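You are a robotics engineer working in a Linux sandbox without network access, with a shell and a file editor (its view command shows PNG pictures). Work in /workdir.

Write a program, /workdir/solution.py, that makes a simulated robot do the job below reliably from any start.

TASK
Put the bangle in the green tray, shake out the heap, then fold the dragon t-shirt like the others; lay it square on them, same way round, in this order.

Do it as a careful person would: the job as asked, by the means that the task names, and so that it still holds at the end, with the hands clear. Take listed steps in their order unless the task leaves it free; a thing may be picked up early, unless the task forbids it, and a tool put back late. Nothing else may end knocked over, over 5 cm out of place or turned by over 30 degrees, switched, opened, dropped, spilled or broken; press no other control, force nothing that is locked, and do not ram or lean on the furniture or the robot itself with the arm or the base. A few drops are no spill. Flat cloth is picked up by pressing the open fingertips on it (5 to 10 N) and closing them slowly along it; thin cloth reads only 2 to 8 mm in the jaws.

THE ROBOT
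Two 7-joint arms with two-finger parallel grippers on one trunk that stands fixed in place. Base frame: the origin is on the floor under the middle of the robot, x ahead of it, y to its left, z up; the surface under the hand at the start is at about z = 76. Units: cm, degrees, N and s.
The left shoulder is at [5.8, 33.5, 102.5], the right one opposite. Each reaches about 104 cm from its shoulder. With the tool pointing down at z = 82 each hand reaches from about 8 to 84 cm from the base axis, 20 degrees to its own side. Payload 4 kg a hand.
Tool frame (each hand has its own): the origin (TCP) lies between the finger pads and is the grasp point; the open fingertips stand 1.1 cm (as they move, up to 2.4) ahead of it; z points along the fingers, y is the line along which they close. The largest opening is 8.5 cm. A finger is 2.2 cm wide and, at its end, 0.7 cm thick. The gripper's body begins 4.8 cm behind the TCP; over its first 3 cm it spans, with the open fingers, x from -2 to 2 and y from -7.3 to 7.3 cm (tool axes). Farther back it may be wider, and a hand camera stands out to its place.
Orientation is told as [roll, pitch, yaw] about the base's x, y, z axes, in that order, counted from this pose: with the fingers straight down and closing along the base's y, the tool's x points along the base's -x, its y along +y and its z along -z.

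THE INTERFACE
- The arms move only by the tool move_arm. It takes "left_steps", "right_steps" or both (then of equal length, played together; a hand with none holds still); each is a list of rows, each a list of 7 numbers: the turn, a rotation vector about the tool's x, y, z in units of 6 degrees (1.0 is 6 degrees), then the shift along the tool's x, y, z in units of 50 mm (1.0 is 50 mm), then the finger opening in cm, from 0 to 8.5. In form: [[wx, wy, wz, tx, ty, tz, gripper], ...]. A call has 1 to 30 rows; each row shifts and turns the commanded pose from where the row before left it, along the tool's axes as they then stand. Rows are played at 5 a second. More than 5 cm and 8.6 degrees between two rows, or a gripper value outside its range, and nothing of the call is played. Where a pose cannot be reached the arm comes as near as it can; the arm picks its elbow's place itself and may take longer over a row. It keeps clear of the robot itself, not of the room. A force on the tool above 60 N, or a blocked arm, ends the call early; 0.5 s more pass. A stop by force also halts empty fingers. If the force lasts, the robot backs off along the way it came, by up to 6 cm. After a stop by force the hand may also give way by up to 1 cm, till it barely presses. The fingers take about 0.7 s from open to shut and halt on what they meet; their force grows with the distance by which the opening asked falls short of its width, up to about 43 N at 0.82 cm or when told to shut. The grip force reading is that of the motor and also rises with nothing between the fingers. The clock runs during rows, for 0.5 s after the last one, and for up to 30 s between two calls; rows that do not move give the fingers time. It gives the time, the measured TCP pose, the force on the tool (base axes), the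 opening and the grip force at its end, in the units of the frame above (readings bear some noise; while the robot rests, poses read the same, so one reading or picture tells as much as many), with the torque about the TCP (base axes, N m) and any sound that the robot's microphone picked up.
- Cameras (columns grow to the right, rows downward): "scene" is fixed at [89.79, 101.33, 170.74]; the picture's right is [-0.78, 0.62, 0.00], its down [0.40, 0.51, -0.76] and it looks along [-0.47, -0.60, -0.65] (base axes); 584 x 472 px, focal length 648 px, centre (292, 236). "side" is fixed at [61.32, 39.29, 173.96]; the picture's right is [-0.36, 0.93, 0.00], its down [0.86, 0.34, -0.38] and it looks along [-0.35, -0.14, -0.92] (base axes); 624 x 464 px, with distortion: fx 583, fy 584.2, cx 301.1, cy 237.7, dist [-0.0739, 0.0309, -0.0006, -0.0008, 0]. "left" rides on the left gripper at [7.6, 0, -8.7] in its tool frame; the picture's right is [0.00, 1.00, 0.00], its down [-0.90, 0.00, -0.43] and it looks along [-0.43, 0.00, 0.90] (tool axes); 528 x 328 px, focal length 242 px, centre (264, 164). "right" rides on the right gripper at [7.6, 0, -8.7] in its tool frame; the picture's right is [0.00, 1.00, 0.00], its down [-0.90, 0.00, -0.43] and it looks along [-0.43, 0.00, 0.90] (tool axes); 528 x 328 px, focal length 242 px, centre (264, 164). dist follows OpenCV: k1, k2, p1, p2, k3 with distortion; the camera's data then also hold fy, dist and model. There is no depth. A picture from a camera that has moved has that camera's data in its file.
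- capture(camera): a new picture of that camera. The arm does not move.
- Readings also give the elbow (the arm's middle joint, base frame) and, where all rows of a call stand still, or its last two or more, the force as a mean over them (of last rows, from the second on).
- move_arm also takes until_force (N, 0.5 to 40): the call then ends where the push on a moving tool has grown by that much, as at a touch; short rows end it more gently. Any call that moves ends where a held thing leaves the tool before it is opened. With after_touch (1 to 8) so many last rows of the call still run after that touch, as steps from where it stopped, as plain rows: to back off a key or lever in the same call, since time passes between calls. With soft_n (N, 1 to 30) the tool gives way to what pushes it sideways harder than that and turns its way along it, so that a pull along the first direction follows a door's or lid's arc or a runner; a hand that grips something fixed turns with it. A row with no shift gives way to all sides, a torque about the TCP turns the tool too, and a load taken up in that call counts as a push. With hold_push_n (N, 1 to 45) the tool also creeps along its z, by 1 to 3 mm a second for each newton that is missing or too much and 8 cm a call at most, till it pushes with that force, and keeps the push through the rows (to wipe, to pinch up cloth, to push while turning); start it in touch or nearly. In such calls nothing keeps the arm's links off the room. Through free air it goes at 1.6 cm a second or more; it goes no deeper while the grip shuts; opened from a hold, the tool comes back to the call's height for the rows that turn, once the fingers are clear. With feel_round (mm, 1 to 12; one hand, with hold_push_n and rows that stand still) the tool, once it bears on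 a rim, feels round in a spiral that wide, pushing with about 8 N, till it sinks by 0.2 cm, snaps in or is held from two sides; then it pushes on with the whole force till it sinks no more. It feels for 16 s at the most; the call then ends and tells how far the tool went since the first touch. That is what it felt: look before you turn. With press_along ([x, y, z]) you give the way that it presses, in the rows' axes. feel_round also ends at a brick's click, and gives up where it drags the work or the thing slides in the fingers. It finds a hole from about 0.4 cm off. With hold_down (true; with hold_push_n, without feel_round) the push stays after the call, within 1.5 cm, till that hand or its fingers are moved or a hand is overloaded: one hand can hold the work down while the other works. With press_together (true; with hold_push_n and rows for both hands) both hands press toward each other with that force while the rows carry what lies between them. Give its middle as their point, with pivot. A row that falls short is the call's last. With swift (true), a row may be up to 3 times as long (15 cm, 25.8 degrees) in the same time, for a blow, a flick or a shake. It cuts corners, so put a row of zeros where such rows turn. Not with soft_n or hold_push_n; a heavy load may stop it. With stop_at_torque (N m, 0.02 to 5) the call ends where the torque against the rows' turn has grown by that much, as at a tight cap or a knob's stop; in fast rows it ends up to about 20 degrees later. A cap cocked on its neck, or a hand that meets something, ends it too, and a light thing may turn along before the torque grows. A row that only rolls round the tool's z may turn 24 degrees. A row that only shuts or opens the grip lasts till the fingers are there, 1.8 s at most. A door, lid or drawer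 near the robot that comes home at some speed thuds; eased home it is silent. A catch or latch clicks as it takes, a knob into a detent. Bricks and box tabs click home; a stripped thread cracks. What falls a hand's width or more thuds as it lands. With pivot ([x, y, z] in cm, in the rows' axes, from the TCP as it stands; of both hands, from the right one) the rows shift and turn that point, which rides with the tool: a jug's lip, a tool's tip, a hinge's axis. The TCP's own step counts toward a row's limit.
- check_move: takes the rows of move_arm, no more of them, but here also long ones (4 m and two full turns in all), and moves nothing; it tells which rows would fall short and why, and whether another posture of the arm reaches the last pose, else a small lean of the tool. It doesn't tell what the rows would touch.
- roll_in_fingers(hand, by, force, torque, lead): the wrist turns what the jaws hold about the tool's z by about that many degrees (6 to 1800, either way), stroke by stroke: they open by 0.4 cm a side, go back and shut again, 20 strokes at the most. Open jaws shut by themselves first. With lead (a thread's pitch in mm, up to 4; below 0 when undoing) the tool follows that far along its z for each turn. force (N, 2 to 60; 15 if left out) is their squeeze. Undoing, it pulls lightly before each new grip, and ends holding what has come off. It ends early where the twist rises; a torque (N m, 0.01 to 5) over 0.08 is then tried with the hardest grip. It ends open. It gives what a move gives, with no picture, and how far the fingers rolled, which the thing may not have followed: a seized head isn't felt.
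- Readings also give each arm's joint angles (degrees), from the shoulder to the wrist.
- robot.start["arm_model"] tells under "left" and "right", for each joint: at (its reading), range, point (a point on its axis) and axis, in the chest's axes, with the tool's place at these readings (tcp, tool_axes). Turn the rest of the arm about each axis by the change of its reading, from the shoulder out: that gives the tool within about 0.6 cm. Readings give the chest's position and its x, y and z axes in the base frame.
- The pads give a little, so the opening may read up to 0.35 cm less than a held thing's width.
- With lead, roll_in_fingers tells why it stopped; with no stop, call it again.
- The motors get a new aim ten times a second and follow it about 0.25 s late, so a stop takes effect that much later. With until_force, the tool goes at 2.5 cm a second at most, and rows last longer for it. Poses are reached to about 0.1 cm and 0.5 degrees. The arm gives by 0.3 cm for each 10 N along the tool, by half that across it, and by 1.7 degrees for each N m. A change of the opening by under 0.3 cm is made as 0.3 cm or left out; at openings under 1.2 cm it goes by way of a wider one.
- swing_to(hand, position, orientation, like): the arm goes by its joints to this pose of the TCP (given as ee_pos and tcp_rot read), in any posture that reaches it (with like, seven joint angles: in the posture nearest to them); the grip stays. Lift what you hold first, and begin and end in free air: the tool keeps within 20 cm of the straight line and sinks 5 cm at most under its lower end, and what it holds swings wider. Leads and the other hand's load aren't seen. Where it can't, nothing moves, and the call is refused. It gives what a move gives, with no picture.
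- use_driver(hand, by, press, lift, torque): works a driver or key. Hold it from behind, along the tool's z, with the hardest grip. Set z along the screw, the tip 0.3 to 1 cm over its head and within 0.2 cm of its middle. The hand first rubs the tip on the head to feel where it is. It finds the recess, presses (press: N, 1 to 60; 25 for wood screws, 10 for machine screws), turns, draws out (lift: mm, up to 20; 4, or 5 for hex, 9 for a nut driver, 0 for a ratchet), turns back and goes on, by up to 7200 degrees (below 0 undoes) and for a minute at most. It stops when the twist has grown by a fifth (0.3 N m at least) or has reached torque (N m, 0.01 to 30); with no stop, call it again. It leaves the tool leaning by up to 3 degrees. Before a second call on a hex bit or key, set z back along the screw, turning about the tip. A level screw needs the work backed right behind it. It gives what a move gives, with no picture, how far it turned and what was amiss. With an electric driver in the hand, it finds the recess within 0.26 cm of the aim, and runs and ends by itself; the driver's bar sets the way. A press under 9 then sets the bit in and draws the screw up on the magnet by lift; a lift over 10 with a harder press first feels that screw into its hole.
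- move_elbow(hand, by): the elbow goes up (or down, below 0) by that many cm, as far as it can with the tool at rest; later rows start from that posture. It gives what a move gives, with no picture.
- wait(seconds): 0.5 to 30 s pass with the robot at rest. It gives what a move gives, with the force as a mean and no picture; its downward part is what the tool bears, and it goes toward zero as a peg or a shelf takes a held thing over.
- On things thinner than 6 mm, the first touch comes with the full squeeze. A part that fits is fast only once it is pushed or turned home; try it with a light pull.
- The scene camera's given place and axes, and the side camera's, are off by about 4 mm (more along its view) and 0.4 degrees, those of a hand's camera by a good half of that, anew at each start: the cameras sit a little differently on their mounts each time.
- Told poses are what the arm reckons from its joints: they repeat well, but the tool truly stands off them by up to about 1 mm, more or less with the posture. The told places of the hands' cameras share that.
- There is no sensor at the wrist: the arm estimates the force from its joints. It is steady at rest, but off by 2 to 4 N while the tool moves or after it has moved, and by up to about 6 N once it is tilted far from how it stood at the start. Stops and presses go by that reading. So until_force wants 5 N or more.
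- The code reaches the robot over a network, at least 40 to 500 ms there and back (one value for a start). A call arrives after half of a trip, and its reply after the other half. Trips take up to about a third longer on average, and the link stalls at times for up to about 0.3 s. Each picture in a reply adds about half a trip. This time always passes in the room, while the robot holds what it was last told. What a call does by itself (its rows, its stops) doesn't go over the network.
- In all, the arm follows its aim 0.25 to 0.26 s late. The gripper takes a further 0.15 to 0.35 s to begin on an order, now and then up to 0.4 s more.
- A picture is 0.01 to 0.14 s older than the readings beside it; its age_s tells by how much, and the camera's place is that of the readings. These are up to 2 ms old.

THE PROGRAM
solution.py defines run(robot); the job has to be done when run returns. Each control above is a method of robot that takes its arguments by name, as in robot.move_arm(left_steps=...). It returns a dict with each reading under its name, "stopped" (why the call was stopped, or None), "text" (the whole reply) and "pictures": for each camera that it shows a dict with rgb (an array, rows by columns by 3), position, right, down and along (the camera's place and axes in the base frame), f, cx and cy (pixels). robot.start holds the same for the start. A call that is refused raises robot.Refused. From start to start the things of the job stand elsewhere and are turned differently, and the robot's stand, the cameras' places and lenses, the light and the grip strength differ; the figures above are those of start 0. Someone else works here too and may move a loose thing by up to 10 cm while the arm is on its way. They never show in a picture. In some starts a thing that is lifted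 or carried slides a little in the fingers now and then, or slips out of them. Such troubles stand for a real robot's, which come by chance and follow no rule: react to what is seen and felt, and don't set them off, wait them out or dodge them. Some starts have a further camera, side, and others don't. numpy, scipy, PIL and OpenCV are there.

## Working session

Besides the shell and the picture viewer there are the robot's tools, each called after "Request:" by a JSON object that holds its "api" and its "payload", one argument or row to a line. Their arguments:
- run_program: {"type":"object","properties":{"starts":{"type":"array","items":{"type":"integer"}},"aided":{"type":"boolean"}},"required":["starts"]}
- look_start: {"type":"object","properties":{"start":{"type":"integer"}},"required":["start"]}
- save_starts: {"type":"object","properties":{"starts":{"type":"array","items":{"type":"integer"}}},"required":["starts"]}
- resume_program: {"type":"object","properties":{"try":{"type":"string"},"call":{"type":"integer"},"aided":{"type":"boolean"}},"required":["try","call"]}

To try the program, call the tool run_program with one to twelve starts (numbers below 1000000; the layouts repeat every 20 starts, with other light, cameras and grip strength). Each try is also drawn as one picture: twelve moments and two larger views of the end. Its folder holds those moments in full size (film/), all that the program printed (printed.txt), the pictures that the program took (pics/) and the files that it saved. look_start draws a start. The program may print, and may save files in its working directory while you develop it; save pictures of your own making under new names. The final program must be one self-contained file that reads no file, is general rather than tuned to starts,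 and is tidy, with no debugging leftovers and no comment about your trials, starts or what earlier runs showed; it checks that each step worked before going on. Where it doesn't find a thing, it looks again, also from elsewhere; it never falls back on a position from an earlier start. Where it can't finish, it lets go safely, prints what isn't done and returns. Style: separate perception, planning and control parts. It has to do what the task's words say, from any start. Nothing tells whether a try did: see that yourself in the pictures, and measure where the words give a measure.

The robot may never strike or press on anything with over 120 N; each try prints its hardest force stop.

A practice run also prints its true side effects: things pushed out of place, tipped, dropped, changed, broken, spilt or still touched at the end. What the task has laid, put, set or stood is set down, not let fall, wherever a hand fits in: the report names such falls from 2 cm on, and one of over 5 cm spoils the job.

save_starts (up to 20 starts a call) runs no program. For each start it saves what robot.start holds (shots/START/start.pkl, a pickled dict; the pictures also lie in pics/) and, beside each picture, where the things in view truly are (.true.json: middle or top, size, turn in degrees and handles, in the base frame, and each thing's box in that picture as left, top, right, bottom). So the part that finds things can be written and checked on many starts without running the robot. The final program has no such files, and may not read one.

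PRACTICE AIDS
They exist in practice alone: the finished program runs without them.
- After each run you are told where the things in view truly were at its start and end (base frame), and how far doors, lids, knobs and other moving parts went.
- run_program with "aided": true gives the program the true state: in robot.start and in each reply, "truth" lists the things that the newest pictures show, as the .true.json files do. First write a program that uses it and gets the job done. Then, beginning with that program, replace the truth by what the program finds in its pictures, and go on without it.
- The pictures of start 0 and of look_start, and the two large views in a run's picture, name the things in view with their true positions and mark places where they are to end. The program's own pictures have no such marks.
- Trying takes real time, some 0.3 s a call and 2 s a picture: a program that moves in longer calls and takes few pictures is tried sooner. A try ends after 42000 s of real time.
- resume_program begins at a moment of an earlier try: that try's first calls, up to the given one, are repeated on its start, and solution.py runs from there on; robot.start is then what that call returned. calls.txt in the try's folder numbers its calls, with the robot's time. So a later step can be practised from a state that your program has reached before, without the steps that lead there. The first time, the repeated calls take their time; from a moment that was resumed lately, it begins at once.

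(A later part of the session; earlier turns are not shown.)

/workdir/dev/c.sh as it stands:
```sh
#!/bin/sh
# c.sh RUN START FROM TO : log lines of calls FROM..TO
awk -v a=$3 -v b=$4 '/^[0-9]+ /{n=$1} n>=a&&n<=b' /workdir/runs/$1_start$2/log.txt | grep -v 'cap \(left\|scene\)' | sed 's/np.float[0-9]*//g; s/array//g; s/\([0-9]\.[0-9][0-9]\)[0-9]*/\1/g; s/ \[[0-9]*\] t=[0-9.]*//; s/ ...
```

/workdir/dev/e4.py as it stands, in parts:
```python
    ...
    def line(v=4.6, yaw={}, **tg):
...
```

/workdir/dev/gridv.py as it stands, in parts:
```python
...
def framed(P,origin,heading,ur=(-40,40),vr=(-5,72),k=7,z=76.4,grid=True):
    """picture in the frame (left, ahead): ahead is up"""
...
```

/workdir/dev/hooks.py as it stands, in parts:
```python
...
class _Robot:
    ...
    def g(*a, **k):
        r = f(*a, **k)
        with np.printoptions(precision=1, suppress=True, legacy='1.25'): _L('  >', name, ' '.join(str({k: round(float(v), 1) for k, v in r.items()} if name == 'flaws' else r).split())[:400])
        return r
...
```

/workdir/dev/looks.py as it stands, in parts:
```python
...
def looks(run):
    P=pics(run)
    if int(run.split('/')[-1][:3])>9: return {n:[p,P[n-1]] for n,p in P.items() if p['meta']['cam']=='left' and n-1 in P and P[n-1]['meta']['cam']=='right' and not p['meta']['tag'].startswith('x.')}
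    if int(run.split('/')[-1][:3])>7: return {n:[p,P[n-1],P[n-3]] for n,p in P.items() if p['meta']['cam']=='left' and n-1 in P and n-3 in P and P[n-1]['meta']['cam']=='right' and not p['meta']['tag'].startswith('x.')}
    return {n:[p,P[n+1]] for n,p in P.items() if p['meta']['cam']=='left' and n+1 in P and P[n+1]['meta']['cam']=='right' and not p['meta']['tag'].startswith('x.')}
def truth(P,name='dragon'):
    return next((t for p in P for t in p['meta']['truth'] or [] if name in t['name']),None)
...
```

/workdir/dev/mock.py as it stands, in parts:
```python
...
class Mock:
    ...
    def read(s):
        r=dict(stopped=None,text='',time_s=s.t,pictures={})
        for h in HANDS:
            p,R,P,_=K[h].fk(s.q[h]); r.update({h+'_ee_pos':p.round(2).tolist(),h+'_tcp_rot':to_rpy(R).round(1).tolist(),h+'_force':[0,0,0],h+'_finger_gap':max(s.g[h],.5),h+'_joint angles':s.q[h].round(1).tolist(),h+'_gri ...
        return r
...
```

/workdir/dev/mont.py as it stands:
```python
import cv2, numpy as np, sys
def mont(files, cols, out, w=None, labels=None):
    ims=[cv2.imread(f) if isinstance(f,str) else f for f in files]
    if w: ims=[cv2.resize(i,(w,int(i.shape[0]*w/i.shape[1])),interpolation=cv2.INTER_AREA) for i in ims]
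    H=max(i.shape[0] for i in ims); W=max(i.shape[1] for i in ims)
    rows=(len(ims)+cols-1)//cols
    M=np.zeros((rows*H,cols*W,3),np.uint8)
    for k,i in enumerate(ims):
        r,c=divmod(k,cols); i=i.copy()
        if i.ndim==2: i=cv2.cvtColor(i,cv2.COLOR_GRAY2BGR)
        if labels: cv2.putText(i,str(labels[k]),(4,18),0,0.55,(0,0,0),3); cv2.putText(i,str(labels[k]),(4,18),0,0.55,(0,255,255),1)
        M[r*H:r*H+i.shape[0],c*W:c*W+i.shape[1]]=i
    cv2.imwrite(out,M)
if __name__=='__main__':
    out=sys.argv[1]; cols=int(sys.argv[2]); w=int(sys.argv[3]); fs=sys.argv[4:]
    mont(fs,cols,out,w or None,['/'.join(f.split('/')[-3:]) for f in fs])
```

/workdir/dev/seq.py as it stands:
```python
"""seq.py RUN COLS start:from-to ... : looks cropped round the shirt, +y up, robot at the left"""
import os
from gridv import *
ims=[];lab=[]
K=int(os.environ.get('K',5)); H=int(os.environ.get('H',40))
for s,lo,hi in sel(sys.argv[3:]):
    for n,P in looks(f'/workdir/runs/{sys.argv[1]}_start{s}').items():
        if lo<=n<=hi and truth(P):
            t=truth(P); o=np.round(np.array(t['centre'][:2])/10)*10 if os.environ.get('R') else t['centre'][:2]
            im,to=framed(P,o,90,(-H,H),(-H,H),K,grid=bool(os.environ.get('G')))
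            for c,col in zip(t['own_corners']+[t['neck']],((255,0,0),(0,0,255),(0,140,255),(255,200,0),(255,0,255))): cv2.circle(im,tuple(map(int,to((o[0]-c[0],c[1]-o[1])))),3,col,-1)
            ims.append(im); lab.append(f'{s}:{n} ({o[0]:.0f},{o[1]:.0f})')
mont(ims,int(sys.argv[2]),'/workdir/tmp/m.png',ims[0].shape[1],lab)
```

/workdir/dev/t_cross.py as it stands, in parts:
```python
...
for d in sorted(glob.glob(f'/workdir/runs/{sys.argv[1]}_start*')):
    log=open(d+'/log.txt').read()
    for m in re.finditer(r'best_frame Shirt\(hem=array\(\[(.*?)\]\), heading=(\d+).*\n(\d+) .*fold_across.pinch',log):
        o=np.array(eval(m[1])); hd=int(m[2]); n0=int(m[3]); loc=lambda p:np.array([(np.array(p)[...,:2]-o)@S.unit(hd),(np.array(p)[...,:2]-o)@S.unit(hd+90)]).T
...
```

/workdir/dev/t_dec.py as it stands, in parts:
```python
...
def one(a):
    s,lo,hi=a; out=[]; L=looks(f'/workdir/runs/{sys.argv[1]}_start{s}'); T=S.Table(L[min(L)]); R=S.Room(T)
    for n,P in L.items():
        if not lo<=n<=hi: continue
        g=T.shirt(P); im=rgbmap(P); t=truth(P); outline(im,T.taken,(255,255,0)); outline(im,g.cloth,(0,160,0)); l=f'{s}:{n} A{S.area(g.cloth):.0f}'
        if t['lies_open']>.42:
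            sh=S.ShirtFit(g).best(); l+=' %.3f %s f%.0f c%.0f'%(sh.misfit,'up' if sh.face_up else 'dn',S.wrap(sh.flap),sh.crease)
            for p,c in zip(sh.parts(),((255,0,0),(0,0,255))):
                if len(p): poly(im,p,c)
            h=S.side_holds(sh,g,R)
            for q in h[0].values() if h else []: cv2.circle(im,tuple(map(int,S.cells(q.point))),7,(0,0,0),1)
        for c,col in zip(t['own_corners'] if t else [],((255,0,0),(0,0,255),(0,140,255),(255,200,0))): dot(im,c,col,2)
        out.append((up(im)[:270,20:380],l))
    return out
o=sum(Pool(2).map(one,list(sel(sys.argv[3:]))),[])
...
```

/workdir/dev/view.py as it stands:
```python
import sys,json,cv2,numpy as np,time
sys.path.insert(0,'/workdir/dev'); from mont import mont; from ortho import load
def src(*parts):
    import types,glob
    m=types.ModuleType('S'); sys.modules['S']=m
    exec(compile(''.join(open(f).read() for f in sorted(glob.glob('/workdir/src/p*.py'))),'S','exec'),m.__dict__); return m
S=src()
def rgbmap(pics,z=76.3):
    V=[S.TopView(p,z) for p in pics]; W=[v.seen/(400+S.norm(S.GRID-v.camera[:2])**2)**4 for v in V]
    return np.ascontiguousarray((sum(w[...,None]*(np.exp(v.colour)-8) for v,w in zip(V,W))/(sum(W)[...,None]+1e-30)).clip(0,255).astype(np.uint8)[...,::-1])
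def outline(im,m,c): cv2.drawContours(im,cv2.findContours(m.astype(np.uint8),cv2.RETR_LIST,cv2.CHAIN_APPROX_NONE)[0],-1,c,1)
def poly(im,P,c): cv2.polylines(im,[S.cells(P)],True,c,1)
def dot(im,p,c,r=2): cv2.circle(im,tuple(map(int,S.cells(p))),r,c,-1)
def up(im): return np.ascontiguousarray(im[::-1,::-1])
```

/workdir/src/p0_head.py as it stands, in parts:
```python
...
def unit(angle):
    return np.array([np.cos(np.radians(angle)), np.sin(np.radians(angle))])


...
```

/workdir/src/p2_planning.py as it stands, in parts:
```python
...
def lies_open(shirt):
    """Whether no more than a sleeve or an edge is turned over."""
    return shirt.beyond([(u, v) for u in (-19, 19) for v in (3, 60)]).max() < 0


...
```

View /workdir/tmp/m.png

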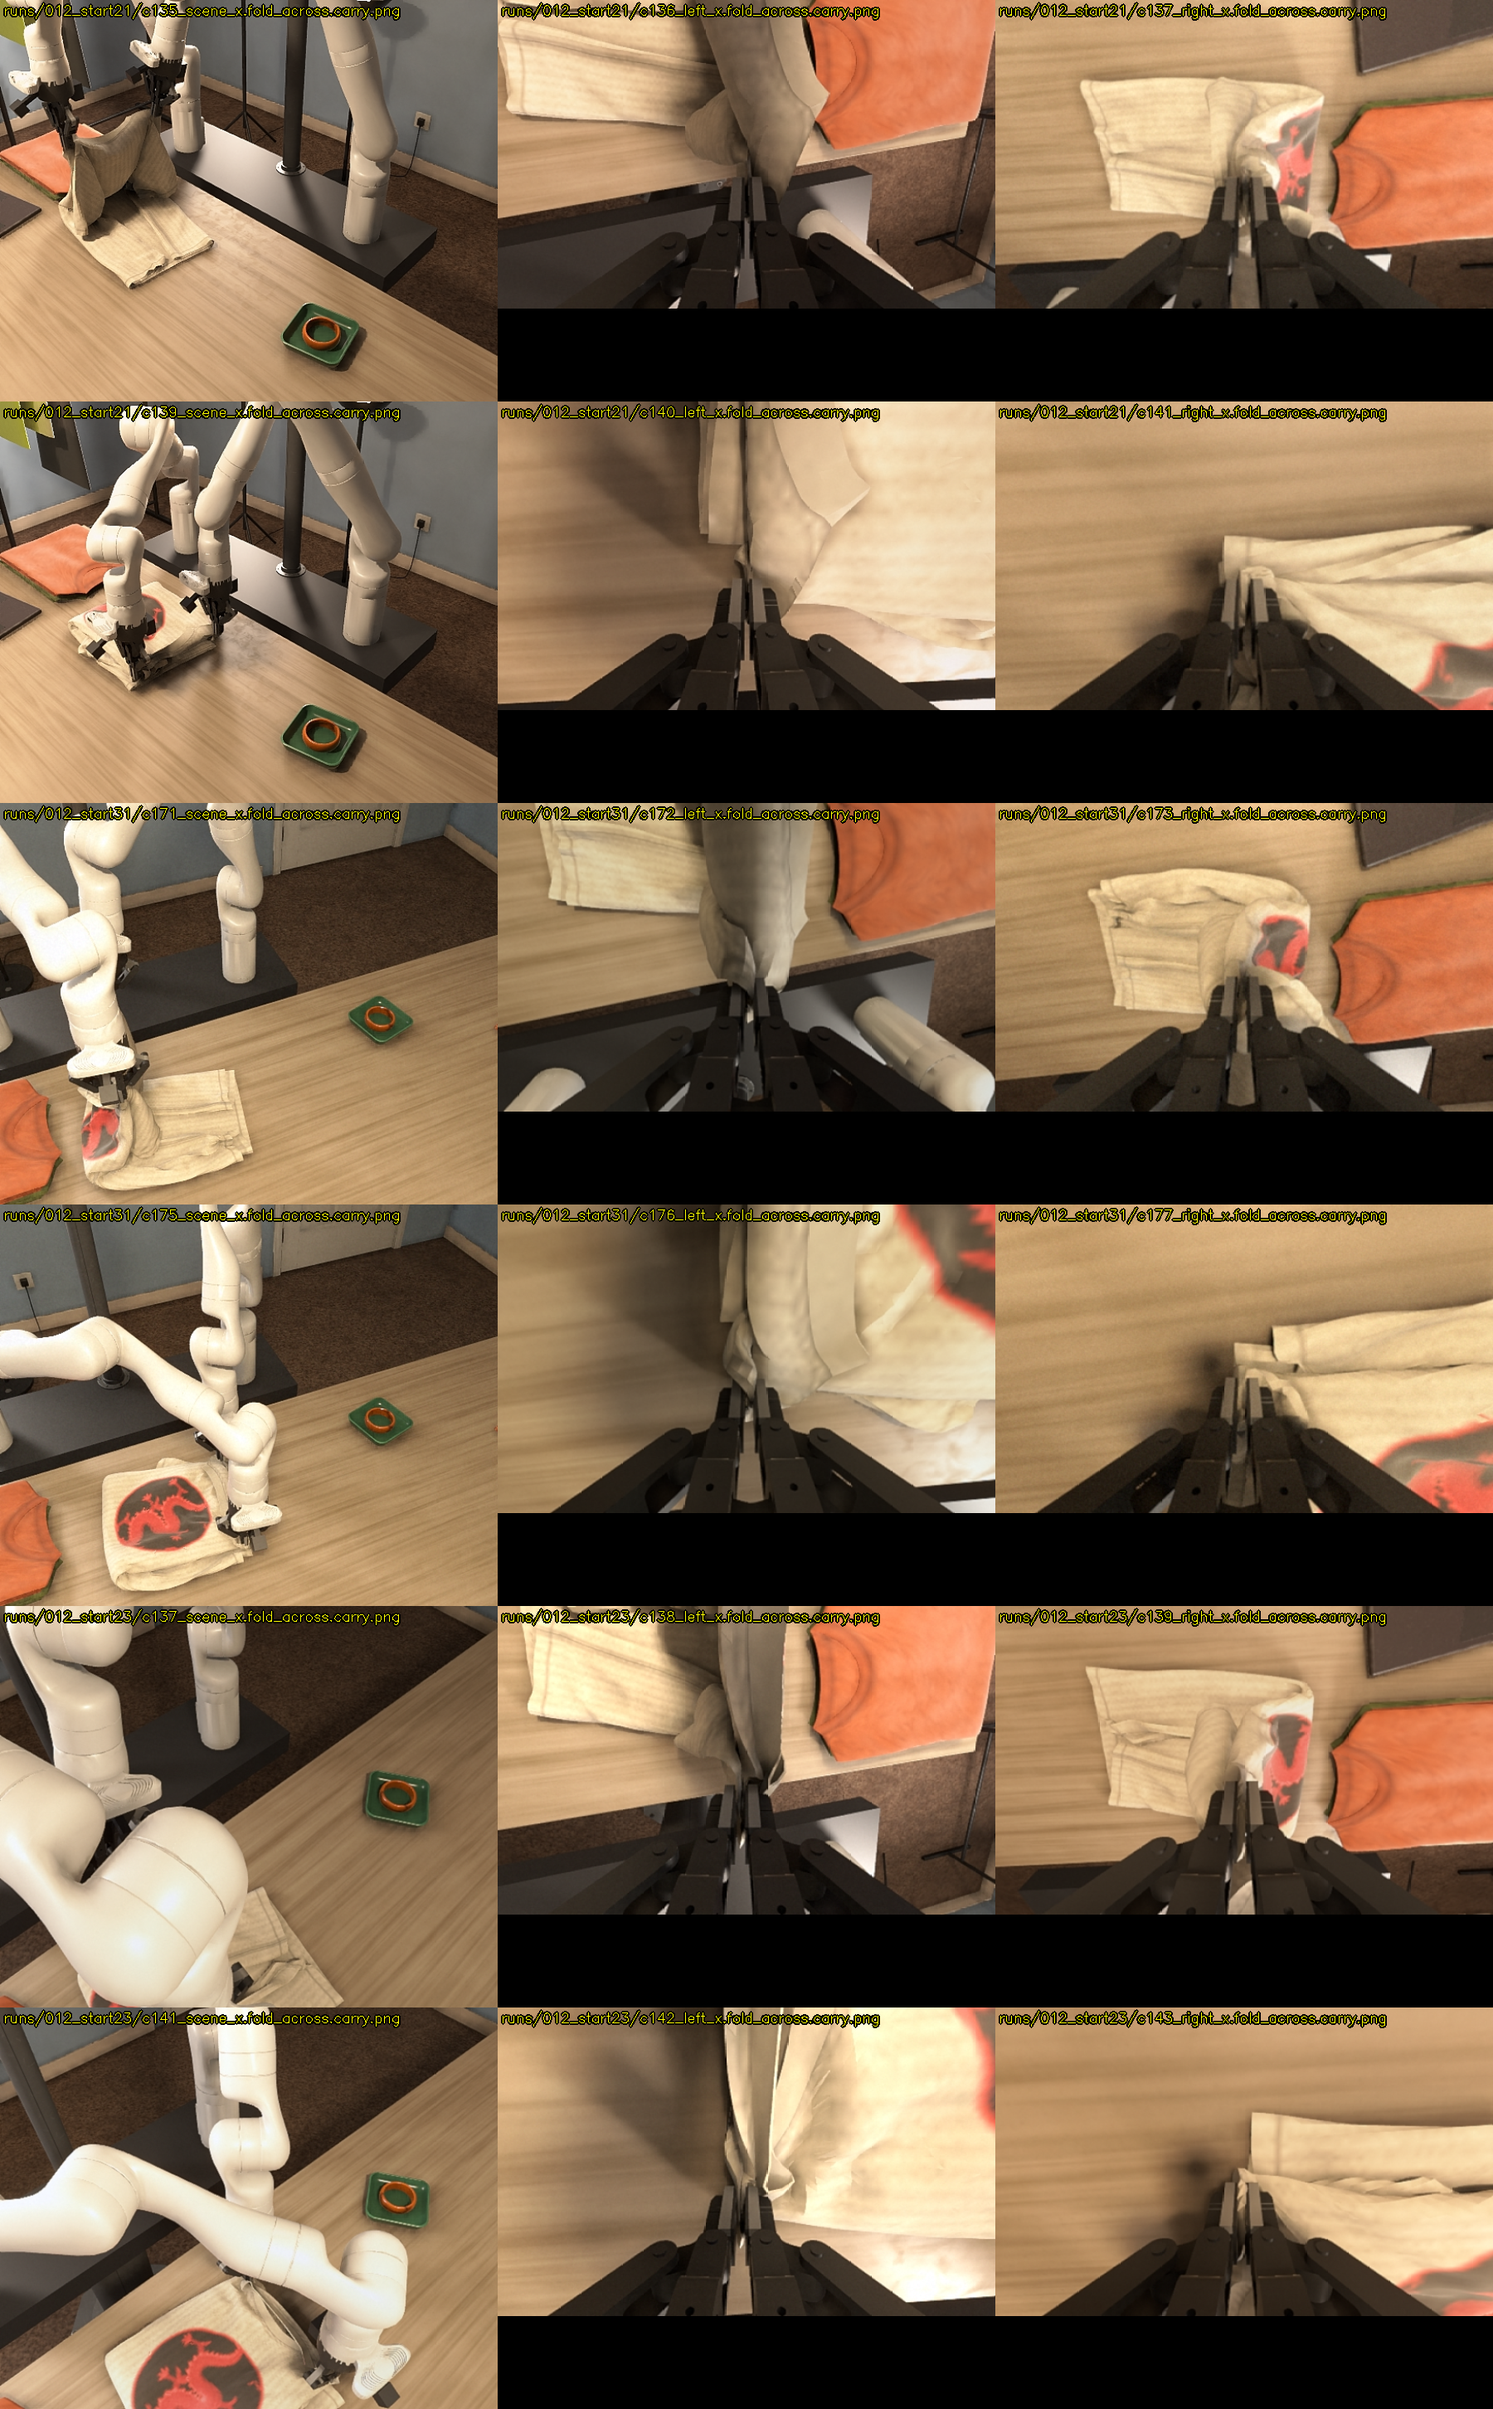

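```bash
cd /workdir
cd dev && K=3 H=50 python3 seq.py 012 6 22:60-145 27:60-145 37:85-172 38:60-175
```

```text
(no output)
```

View /workdir/tmp/m.png

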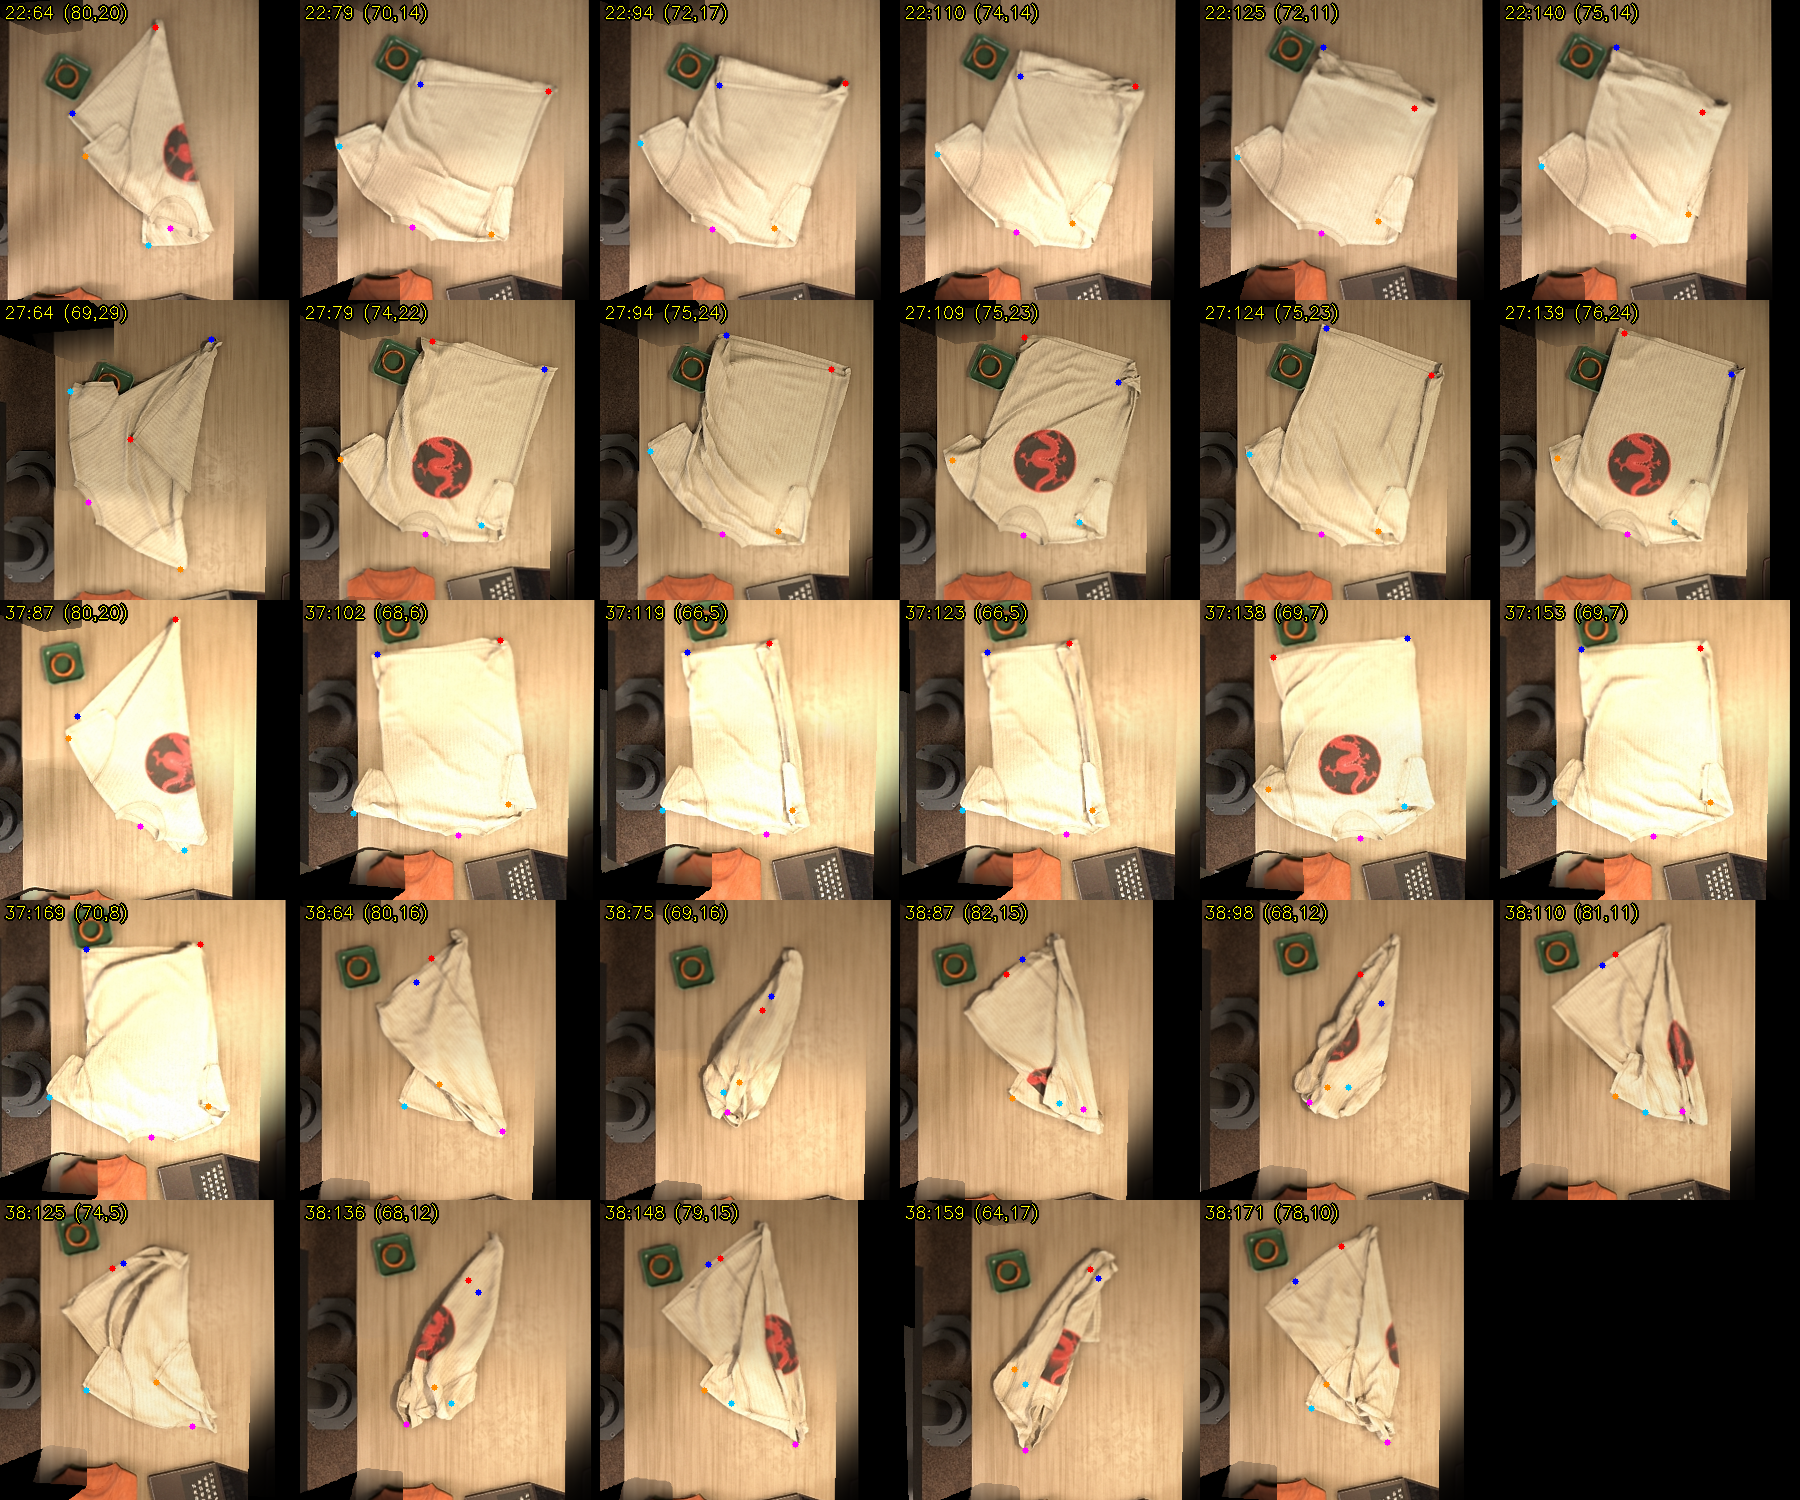

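```bash
cd /workdir && (dev/c.sh 012 22 64 95; dev/c.sh 012 37 87 118) | grep -v 'pinch\|uncross' | cut -c1-200; cd dev; python3 mont.py ../tmp/m.png 4 480 $(ls ../runs/012_start22/*scene*shake* | head -3) $(ls ../runs/012_start37/*scene*shake* | head -1) $(ls ../runs/012_start22/*left*shake* | head -3) $(ls ../runs/012_start37/*left*shake* | head -1) ../runs/012_start37/*x.fold_sides.fold_side.png
```

```text
  > best Shirt(hem=([67.3,47.8]),heading=-43.31,flap=35.18,crease=21.20,misfit=0.07,face_up=False)
  > side_holds ({'left': Pose(point=([82.7,62.3,76. ]),yaw=-18.24,lean=([25.6,-8.5])),'right': Pose(point=([62.3,15. ,76. ]),yaw=66.75,lean=([3.2,7.4]))},150)
  > best_frame Shirt(hem=([83.,47.]),heading=-111
68 +4.7 lay_by_side.hang_up 20 l[41.6,52.0,142.5] F[0,-1,-1] g0.44 r[26.4,10.8,142.5] F[-3,1,-2] g0.31 
69 +3.7 lay_by_side.hang_up.stretch 16 l[43.9,57.8,142.4] F[-1,-4,0] g0.44 r[24.1,4.8,142.4] F[0,4,0] g0.31 stopped in row 16 (left hand): the force on the tool changed by as much as was asked; the co
70 +1.0 lay_by_side.hang_up 2 l[43.2,57.3,142.9] F[1,-2,0] g0.44 r[24.1,5.6,142.9] F[-1,4,-1] g0.31 
71 +3.0 lay_by_side.hang_up.shake 12 l[43.2,57.3,143.0] F[1,-4,0] g0.44 r[24.1,5.6,142.9] F[0,3,-1] g0.31 
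74 cap right x.lay_by_side.hang_up.shake ([[35.3,45.6,101.3],[45.0,57.3,141.1],[22.4,8.6,138.7],[29.9,19.9,79.1]],0.12)
75 +5.9 lay_by_side 23 l[98.8,36.4,79.2] F[0,-3,3] g0.44 r[84.9,-16.5,79.6] F[-2,3,1] g0.31 
76 +1.1 lay_by_side.release 3 l[98.7,36.4,85.0] F[1,-1,1] g3.54 r[84.8,-16.5,85.5] F[-2,1,0] g3.54 
77 +3.5 open_out 12 l[56.5,36.0,136.8] F[1,-2,0] g8.53 r[52.8,-7.1,133.9] F[0,0,-2] g8.53 
78 cap right open_out ([[59.5,36.3,76.7],[102.2,34.2,77.7],[83.1,-13.6,77.5],[32.4,15.7,76.1]],0.82)
  > best Shirt(hem=([84.6,47.9]),heading=245.12,flap=256.92,crease=-7.75,misfit=0.06,face_up=False)
  > side_holds ({'left': Pose(point=([102.3,34.7,76. ]),yaw=-5.17,lean=([48.8,-4.4])),'right': Pose(point=([ 84.3,-14.3,76. ]),yaw=59.82,lean=([14.1,24.2]))},120)
  > best_frame Shirt(hem=([83.,47.]),heading=-111
83 +4.6 lay_by_side.hang_up 20 l[41.5,52.4,142.7] F[1,-1,0] g0.41 r[26.4,10.4,142.5] F[-2,1,-2] g0.24 
84 +4.1 lay_by_side.hang_up.stretch 15 l[44.2,58.9,142.7] F[0,-3,0] g0.41 r[23.8,3.8,142.4] F[0,6,0] g0.2 
85 +1.0 lay_by_side.hang_up 2 l[43.6,58.2,143.0] F[0,-1,-1] g0.41 r[23.8,4.6,143.0] F[-1,2,-1] g0.2 
86 +2.9 lay_by_side.hang_up.shake 12 l[43.6,58.2,143.0] F[1,-4,0] g0.41 r[23.8,4.6,143.0] F[-1,2,-1] g0.2 
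89 cap right x.lay_by_side.hang_up.shake ([[37.6,49.6,104.4],[44.5,59.6,141.1],[24.9,10.6,134.7],[27.0,24.8,81.3]],0.13)
90 +6.4 lay_by_side 23 l[99.7,38.7,79.0] F[1,-2,1] g0.41 r[84.5,-16.2,79.0] F[-2,2,1] g0.2 
91 +2.0 lay_by_side.release 3 l[99.6,38.8,84.8] F[2,-2,1] g3.47 r[84.4,-16.2,84.8] F[-1,1,0] g3.47 
92 +4.0 open_out 11 l[56.7,35.9,136.8] F[1,-2,0] g8.53 r[52.7,-7.1,133.9] F[-1,1,-2] g8.53 
93 cap right open_out ([[61.9,38.7,77.0],[103.9,39.4,78.8],[80.2,-8.9,76.8],[35.6,19.4,76.2]],0.8)
  > best Shirt(hem=([91.3,48.5]),heading=238.61,flap=255.23,crease=-8.08,misfit=0.10,face_up=False)
  > side_holds ({'left': Pose(point=([103.7,36.3,76. ]),yaw=-6.60,lean=([53.6,-6.2])),'right': Pose(point=([ 84. ,-13.3,76. ]),yaw=58.39,lean=([13.6,22.1]))},120)
  > best_frame Shirt(hem=([83.,47.]),heading=-111
  > best Shirt(hem=([108.4,51.8]),heading=239.91,flap=322.53,crease=-18.60,misfit=0.03,face_up=True)
  > side_holds ({'left': Pose(point=([88.,61.,76.]),yaw=-28.98,lean=([ 46.4,-25.7])),'right': Pose(point=([57.7,16. ,76. ]),yaw=56.01,lean=([1.7,2.5]))},150)
  > best_frame Shirt(hem=([65.,42.]),heading=-85
91 +6.3 lay_by_side.hang_up 23 l[30.6,31.5,142.5] F[2,1,-1] g0.42 r[34.8,-15.4,142.5] F[2,1,-1] g0.3 
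92 +3.2 lay_by_side.hang_up.stretch 13 l[30.0,36.5,142.5] F[1,-1,1] g0.42 r[35.4,-20.4,142.4] F[0,2,0] g0.3 stopped in row 13 (right hand): the force on the tool changed by as much as was asked; the c
93 +1.3 lay_by_side.hang_up 3 l[30.0,35.4,142.9] F[2,1,0] g0.42 r[34.9,-19.7,143.0] F[1,1,-1] g0.3 
94 +3.3 lay_by_side.hang_up.shake 12 l[30.0,35.3,142.9] F[2,0,-1] g0.42 r[34.9,-19.7,143.0] F[0,2,0] g0.3 
97 cap right x.lay_by_side.hang_up.shake ([[30.5,37.6,99.6],[31.0,35.2,141.7],[35.3,-16.7,133.9],[36.6,-8.6,81.0]],0.11)
98 +6.1 lay_by_side 23 l[84.5,40.4,79.5] F[0,0,7] g0.42 r[93.4,-14.1,79.0] F[0,2,6] g0.27 
99 +2.3 lay_by_side.release 3 l[84.4,40.5,85.1] F[0,0,0] g3.53 r[93.3,-14.2,84.6] F[1,1,0] g3.5 
100 +4.7 open_out 13 l[56.5,36.2,136.7] F[2,2,0] g8.51 r[52.7,-7.2,133.9] F[0,0,0] g8.51 
101 cap right open_out ([[43.8,38.1,76.4],[84.6,42.7,78.7],[87.6,-11.9,76.9],[35.9,-14.8,75.8]],0.86)
  > best Shirt(hem=([65.7,43.1]),heading=276.47,flap=358.18,crease=21.25,misfit=0.06,face_up=False)
  > far_crease [[ 78.5 44.5] [ 90.1 -20.5]]
  > far_crease [[ 78.5 44.5] [ 90.1 -20.5]]
106 +2.4 fold_sides.fold_side 8 l[71.5,39.5,79.9] F[2,0,0] g0.34 r[80.4,-14.7,79.5] F[2,2,5] g0.49 
109 cap right x.fold_sides.fold_side ([[44.7,37.9,76.4],[70.3,40.6,79.1],[80.2,-15.2,76.3],[36.4,-14.6,76.1]],0.66)
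110 +2.8 fold_sides.fold_side.release 3 l[71.4,39.5,85.8] F[1,0,0] g3.5 r[80.4,-14.6,85.2] F[0,1,0] g3.5 
113 cap right x.fold_sides.fold_side.release ([[44.7,37.9,76.4],[71.8,41.0,77.8],[79.7,-14.7,76.5],[36.4,-14.6,76.1]],0.66)
114 +4.2 fold_sides.fold_side 10 l[56.7,35.9,136.7] F[0,1,0] g8.51 r[52.7,-7.0,133.9] F[1,0,-1] g8.47 
117 cap right x.fold_sides.fold_side ([[44.7,37.9,76.4],[71.8,41.0,77.8],[79.7,-14.7,76.5],[36.4,-14.6,76.1]],0.66)
118 cap right fold_sides.fold_side ([[44.7,37.9,76.4],[71.8,41.0,77.8],[79.7,-14.7,76.5],[36.4,-14.6,76.1]],0.66)
```

View /workdir/tmp/m.png

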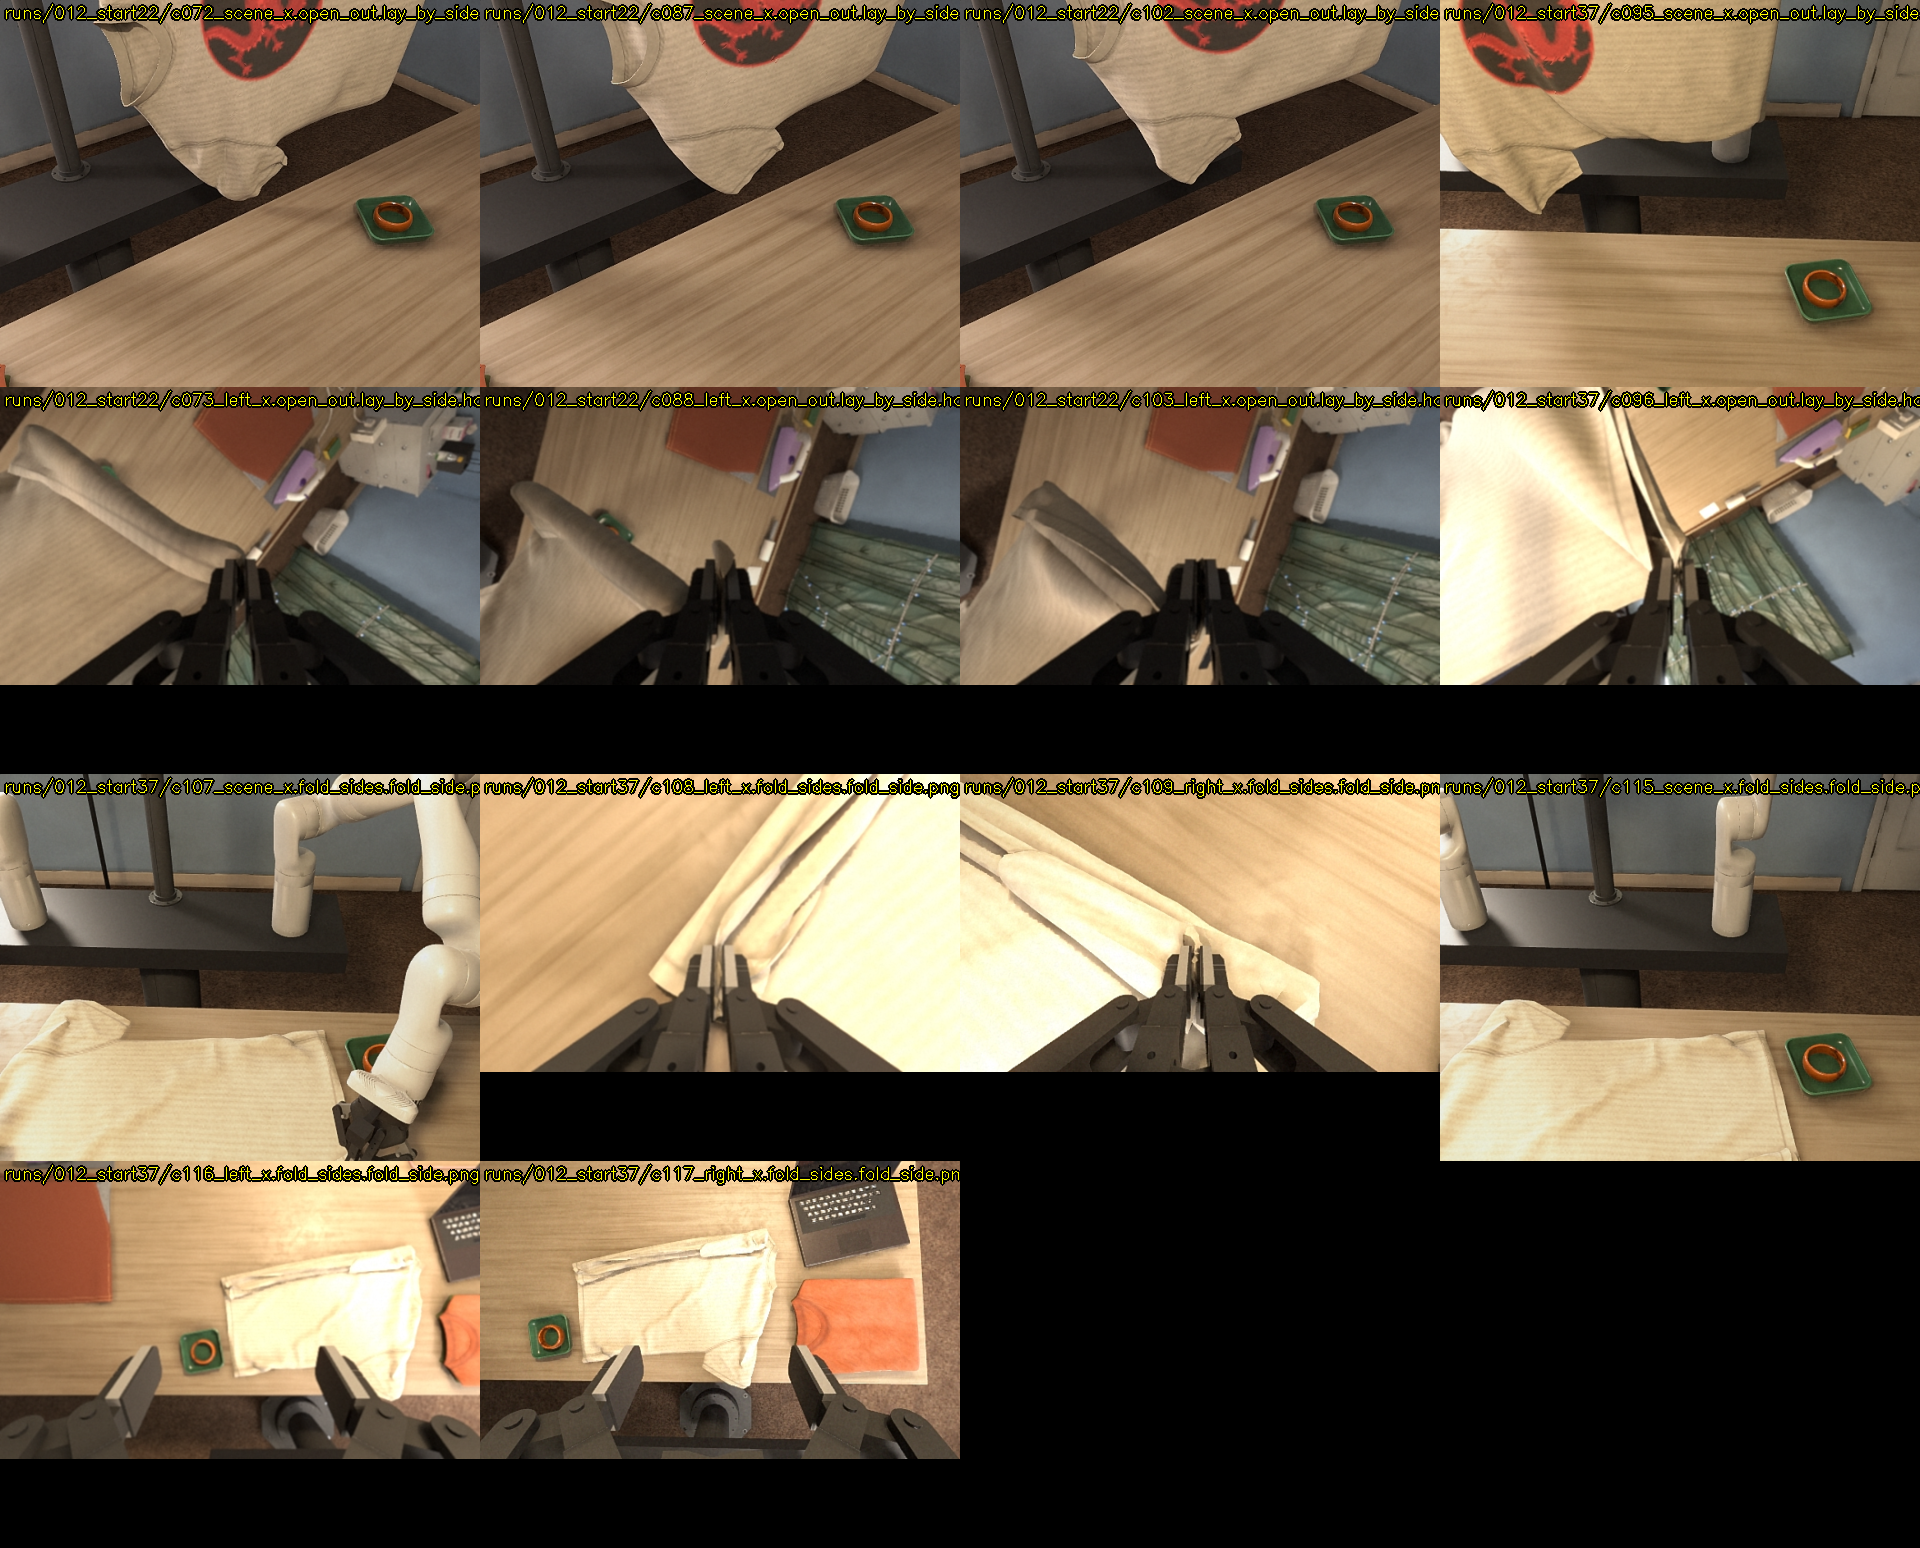

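```bash
cd /workdir
cd dev && cat gridv.py looks.py t_dec.py | head -90; cat > t_twist.py <<'E'
"""t_twist.py RUNS... : one-fold states before a side lay with fit, and the far hem corner after it"""
from gridv import *
import re,glob
ims=[];lab=[]
for run in sys.argv[1:]:
  for d in sorted(glob.glob(f'/workdir/runs/{run}_start*')):
    log=open(d+'/log.txt').read(); L=looks(d); ns=sorted(L)
    for m in re.finditer(r'> best (Shirt.*)\n(?:  >.*\n)*?  > side_holds \((.*)\n(?:  >.*\n)*(\d+) .*lay_by_side',log):
        n=int(m[3]); before=max(k for k in ns if k<n); after=[k for k in ns if k>n]
        if not after: continue
        from numpy import array
        Shirt,Pose=S.Shirt,S.Pose
        sh=eval(re.sub(r'array\(\[(.*?)\]\)',lambda a:'array([%s])'%a[1],m[1])); g,tw=eval('('+m[2])
        if S.lies_open(sh) or truth(L[before])['lies_open']>0.72: continue
        row=[]
        for k in (before,after[0]):
            t=truth(L[k]); o=t['centre'][:2]; im,to=framed(L[k],o,90,(-34,36),(-40,52),3,grid=False)
            if k==before:
                for h in g.values():
                    a,b=h.point[:2]-3*S.unit(h.yaw),h.point[:2]+3*S.unit(h.yaw)
                    cv2.line(im,*[tuple(map(int,to((o[0]-c[0],c[1]-o[1])))) for c in (a,b)],(255,0,0),2)
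            row.append(im)
        ims.append(np.hstack(row)); lab.append(f"{d.split('start')[1]}:{n} tw{tw} yaw{g['left'].yaw:.0f} {'up' if sh.face_up else 'dn'}")
mont(ims,4,'/workdir/tmp/m.png',ims[0].shape[1],lab)
E
python3 t_twist.py 011 012
```

```text
from looks import *
def framed(P,origin,heading,ur=(-40,40),vr=(-5,72),k=7,z=76.4,grid=True):
    """picture in the frame (left, ahead): ahead is up"""
    u=np.arange(ur[1],ur[0],-1/k); v=np.arange(vr[1],vr[0],-1/k); W=S.Shirt(np.array(origin,float),heading).place(np.stack(np.meshgrid(u,v),-1))
    acc=0;ws=1e-30
    for p in P:
        r=np.dstack([W,np.full(W.shape[:2],z)])-p['position']; a=r@p['along']; px=[(p[c]+p['f']*(r@p[x])/a).astype(np.float32) for c,x in(('cx','right'),('cy','down'))]
        w=S.lookup(S.TopView(p,z).seen*1.0,W)**8/(400+S.norm(W-p['position'][:2])**2)**8
        acc=acc+w[...,None]*cv2.remap(p['rgb'],*px,cv2.INTER_CUBIC); ws=ws+w[...,None]
    im=np.ascontiguousarray((acc/ws).clip(0,255).astype(np.uint8)[...,::-1]); to=lambda q:np.round((np.array([ur[1],vr[1]])-np.array(q))*k).astype(np.int32)
    if grid:
        for a in range(-60,61,5):
            for b in range(-60,81,5): cv2.circle(im,tuple(map(int,to((a,b)))),2 if a%10==0 and b%10==0 else 1,(255,0,0) if a and b else (0,0,255),-1)
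    return im,to
if __name__=='__main__':
    ims=[]
    for s,n in((5,81),(2,105),(5,121),(2,87),(5,103),(12,115)):
        P=looks(f'/workdir/runs/007_start{s}')[n]; t=truth(P); c=np.array(t['own_corners'])[:,:2]; o=c[:2].mean(0); nk=np.array(t['neck'][:2])
        if len(ims)>2: hd=S.box_round(S.filled(np.array([c[1],c[2],c[2]+.01])),0).heading if 0 else {2:-113.5,5:-110,12:-85.5}[s]; o=nk-62*S.unit(hd)
        else: hd=S.bearing(nk-o)
        im,to=framed(P,o,hd); cv2.polylines(im,[to(S.OUTLINE)],True,(0,150,0),1); ims.append(im)
    mont(ims,3,'/workdir/tmp/m.png')
"""looks.py RUN START[:from[-to]] ... : top-view maps of every look"""
from view import *
import re
def pics(run):
    M=json.load(open(f'{run}/meta.json')); out={}
    for n,m in M.items():
        p={k:np.array(v) if isinstance(v,list) else v for k,v in m['pic'].items()}
        p['rgb']=cv2.imread(f"{run}/c{int(n):03d}_{m['cam']}_{m['tag']}.png")[...,::-1].copy(); p['meta']=m; p['n']=int(n); out[int(n)]=p
    return out
def looks(run):
    P=pics(run)
    if int(run.split('/')[-1][:3])>9: return {n:[p,P[n-1]] for n,p in P.items() if p['meta']['cam']=='left' and n-1 in P and P[n-1]['meta']['cam']=='right' and not p['meta']['tag'].startswith('x.')}
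    if int(run.split('/')[-1][:3])>7: return {n:[p,P[n-1],P[n-3]] for n,p in P.items() if p['meta']['cam']=='left' and n-1 in P and n-3 in P and P[n-1]['meta']['cam']=='right' and not p['meta']['tag'].startswith('x.')}
    return {n:[p,P[n+1]] for n,p in P.items() if p['meta']['cam']=='left' and n+1 in P and P[n+1]['meta']['cam']=='right' and not p['meta']['tag'].startswith('x.')}
def truth(P,name='dragon'):
    return next((t for p in P for t in p['meta']['truth'] or [] if name in t['name']),None)
def sel(args):
    for a in args:
        s,_,r=a.partition(':'); lo,_,hi=r.partition('-'); yield s,int(lo or 0),int(hi or 9999)
if __name__=='__main__':
    ims=[];lab=[]
    for s,lo,hi in sel(sys.argv[3:]):
        for n,P in looks(f'/workdir/runs/{sys.argv[1]}_start{s}').items():
            if lo<=n<=hi:
                im=rgbmap(P); t=truth(P)
                for c,col in zip(t['own_corners'] if t else [],((255,0,0),(0,0,255),(0,140,255),(255,200,0))): dot(im,c,col,3)
                ims.append(up(im)[:,20:400]); lab.append(f'{s}:{n}')
    mont(ims,int(sys.argv[2]),'/workdir/tmp/m.png',min(1750//int(sys.argv[2]),570),lab)
from looks import *
from multiprocessing import Pool
def one(a):
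    s,lo,hi=a; out=[]; L=looks(f'/workdir/runs/{sys.argv[1]}_start{s}'); T=S.Table(L[min(L)]); R=S.Room(T)
    for n,P in L.items():
        if not lo<=n<=hi: continue
        g=T.shirt(P); im=rgbmap(P); t=truth(P); outline(im,T.taken,(255,255,0)); outline(im,g.cloth,(0,160,0)); l=f'{s}:{n} A{S.area(g.cloth):.0f}'
        if t['lies_open']>.42:
            sh=S.ShirtFit(g).best(); l+=' %.3f %s f%.0f c%.0f'%(sh.misfit,'up' if sh.face_up else 'dn',S.wrap(sh.flap),sh.crease)
            for p,c in zip(sh.parts(),((255,0,0),(0,0,255))):
                if len(p): poly(im,p,c)
            h=S.side_holds(sh,g,R)
            for q in h[0].values() if h else []: cv2.circle(im,tuple(map(int,S.cells(q.point))),7,(0,0,0),1)
        for c,col in zip(t['own_corners'] if t else [],((255,0,0),(0,0,255),(0,140,255),(255,200,0))): dot(im,c,col,2)
        out.append((up(im)[:270,20:380],l))
    return out
o=sum(Pool(2).map(one,list(sel(sys.argv[3:]))),[])
mont([a for a,b in o],int(sys.argv[2]),'/workdir/tmp/m.png',min(1750//int(sys.argv[2]),570),[b for a,b in o])
```

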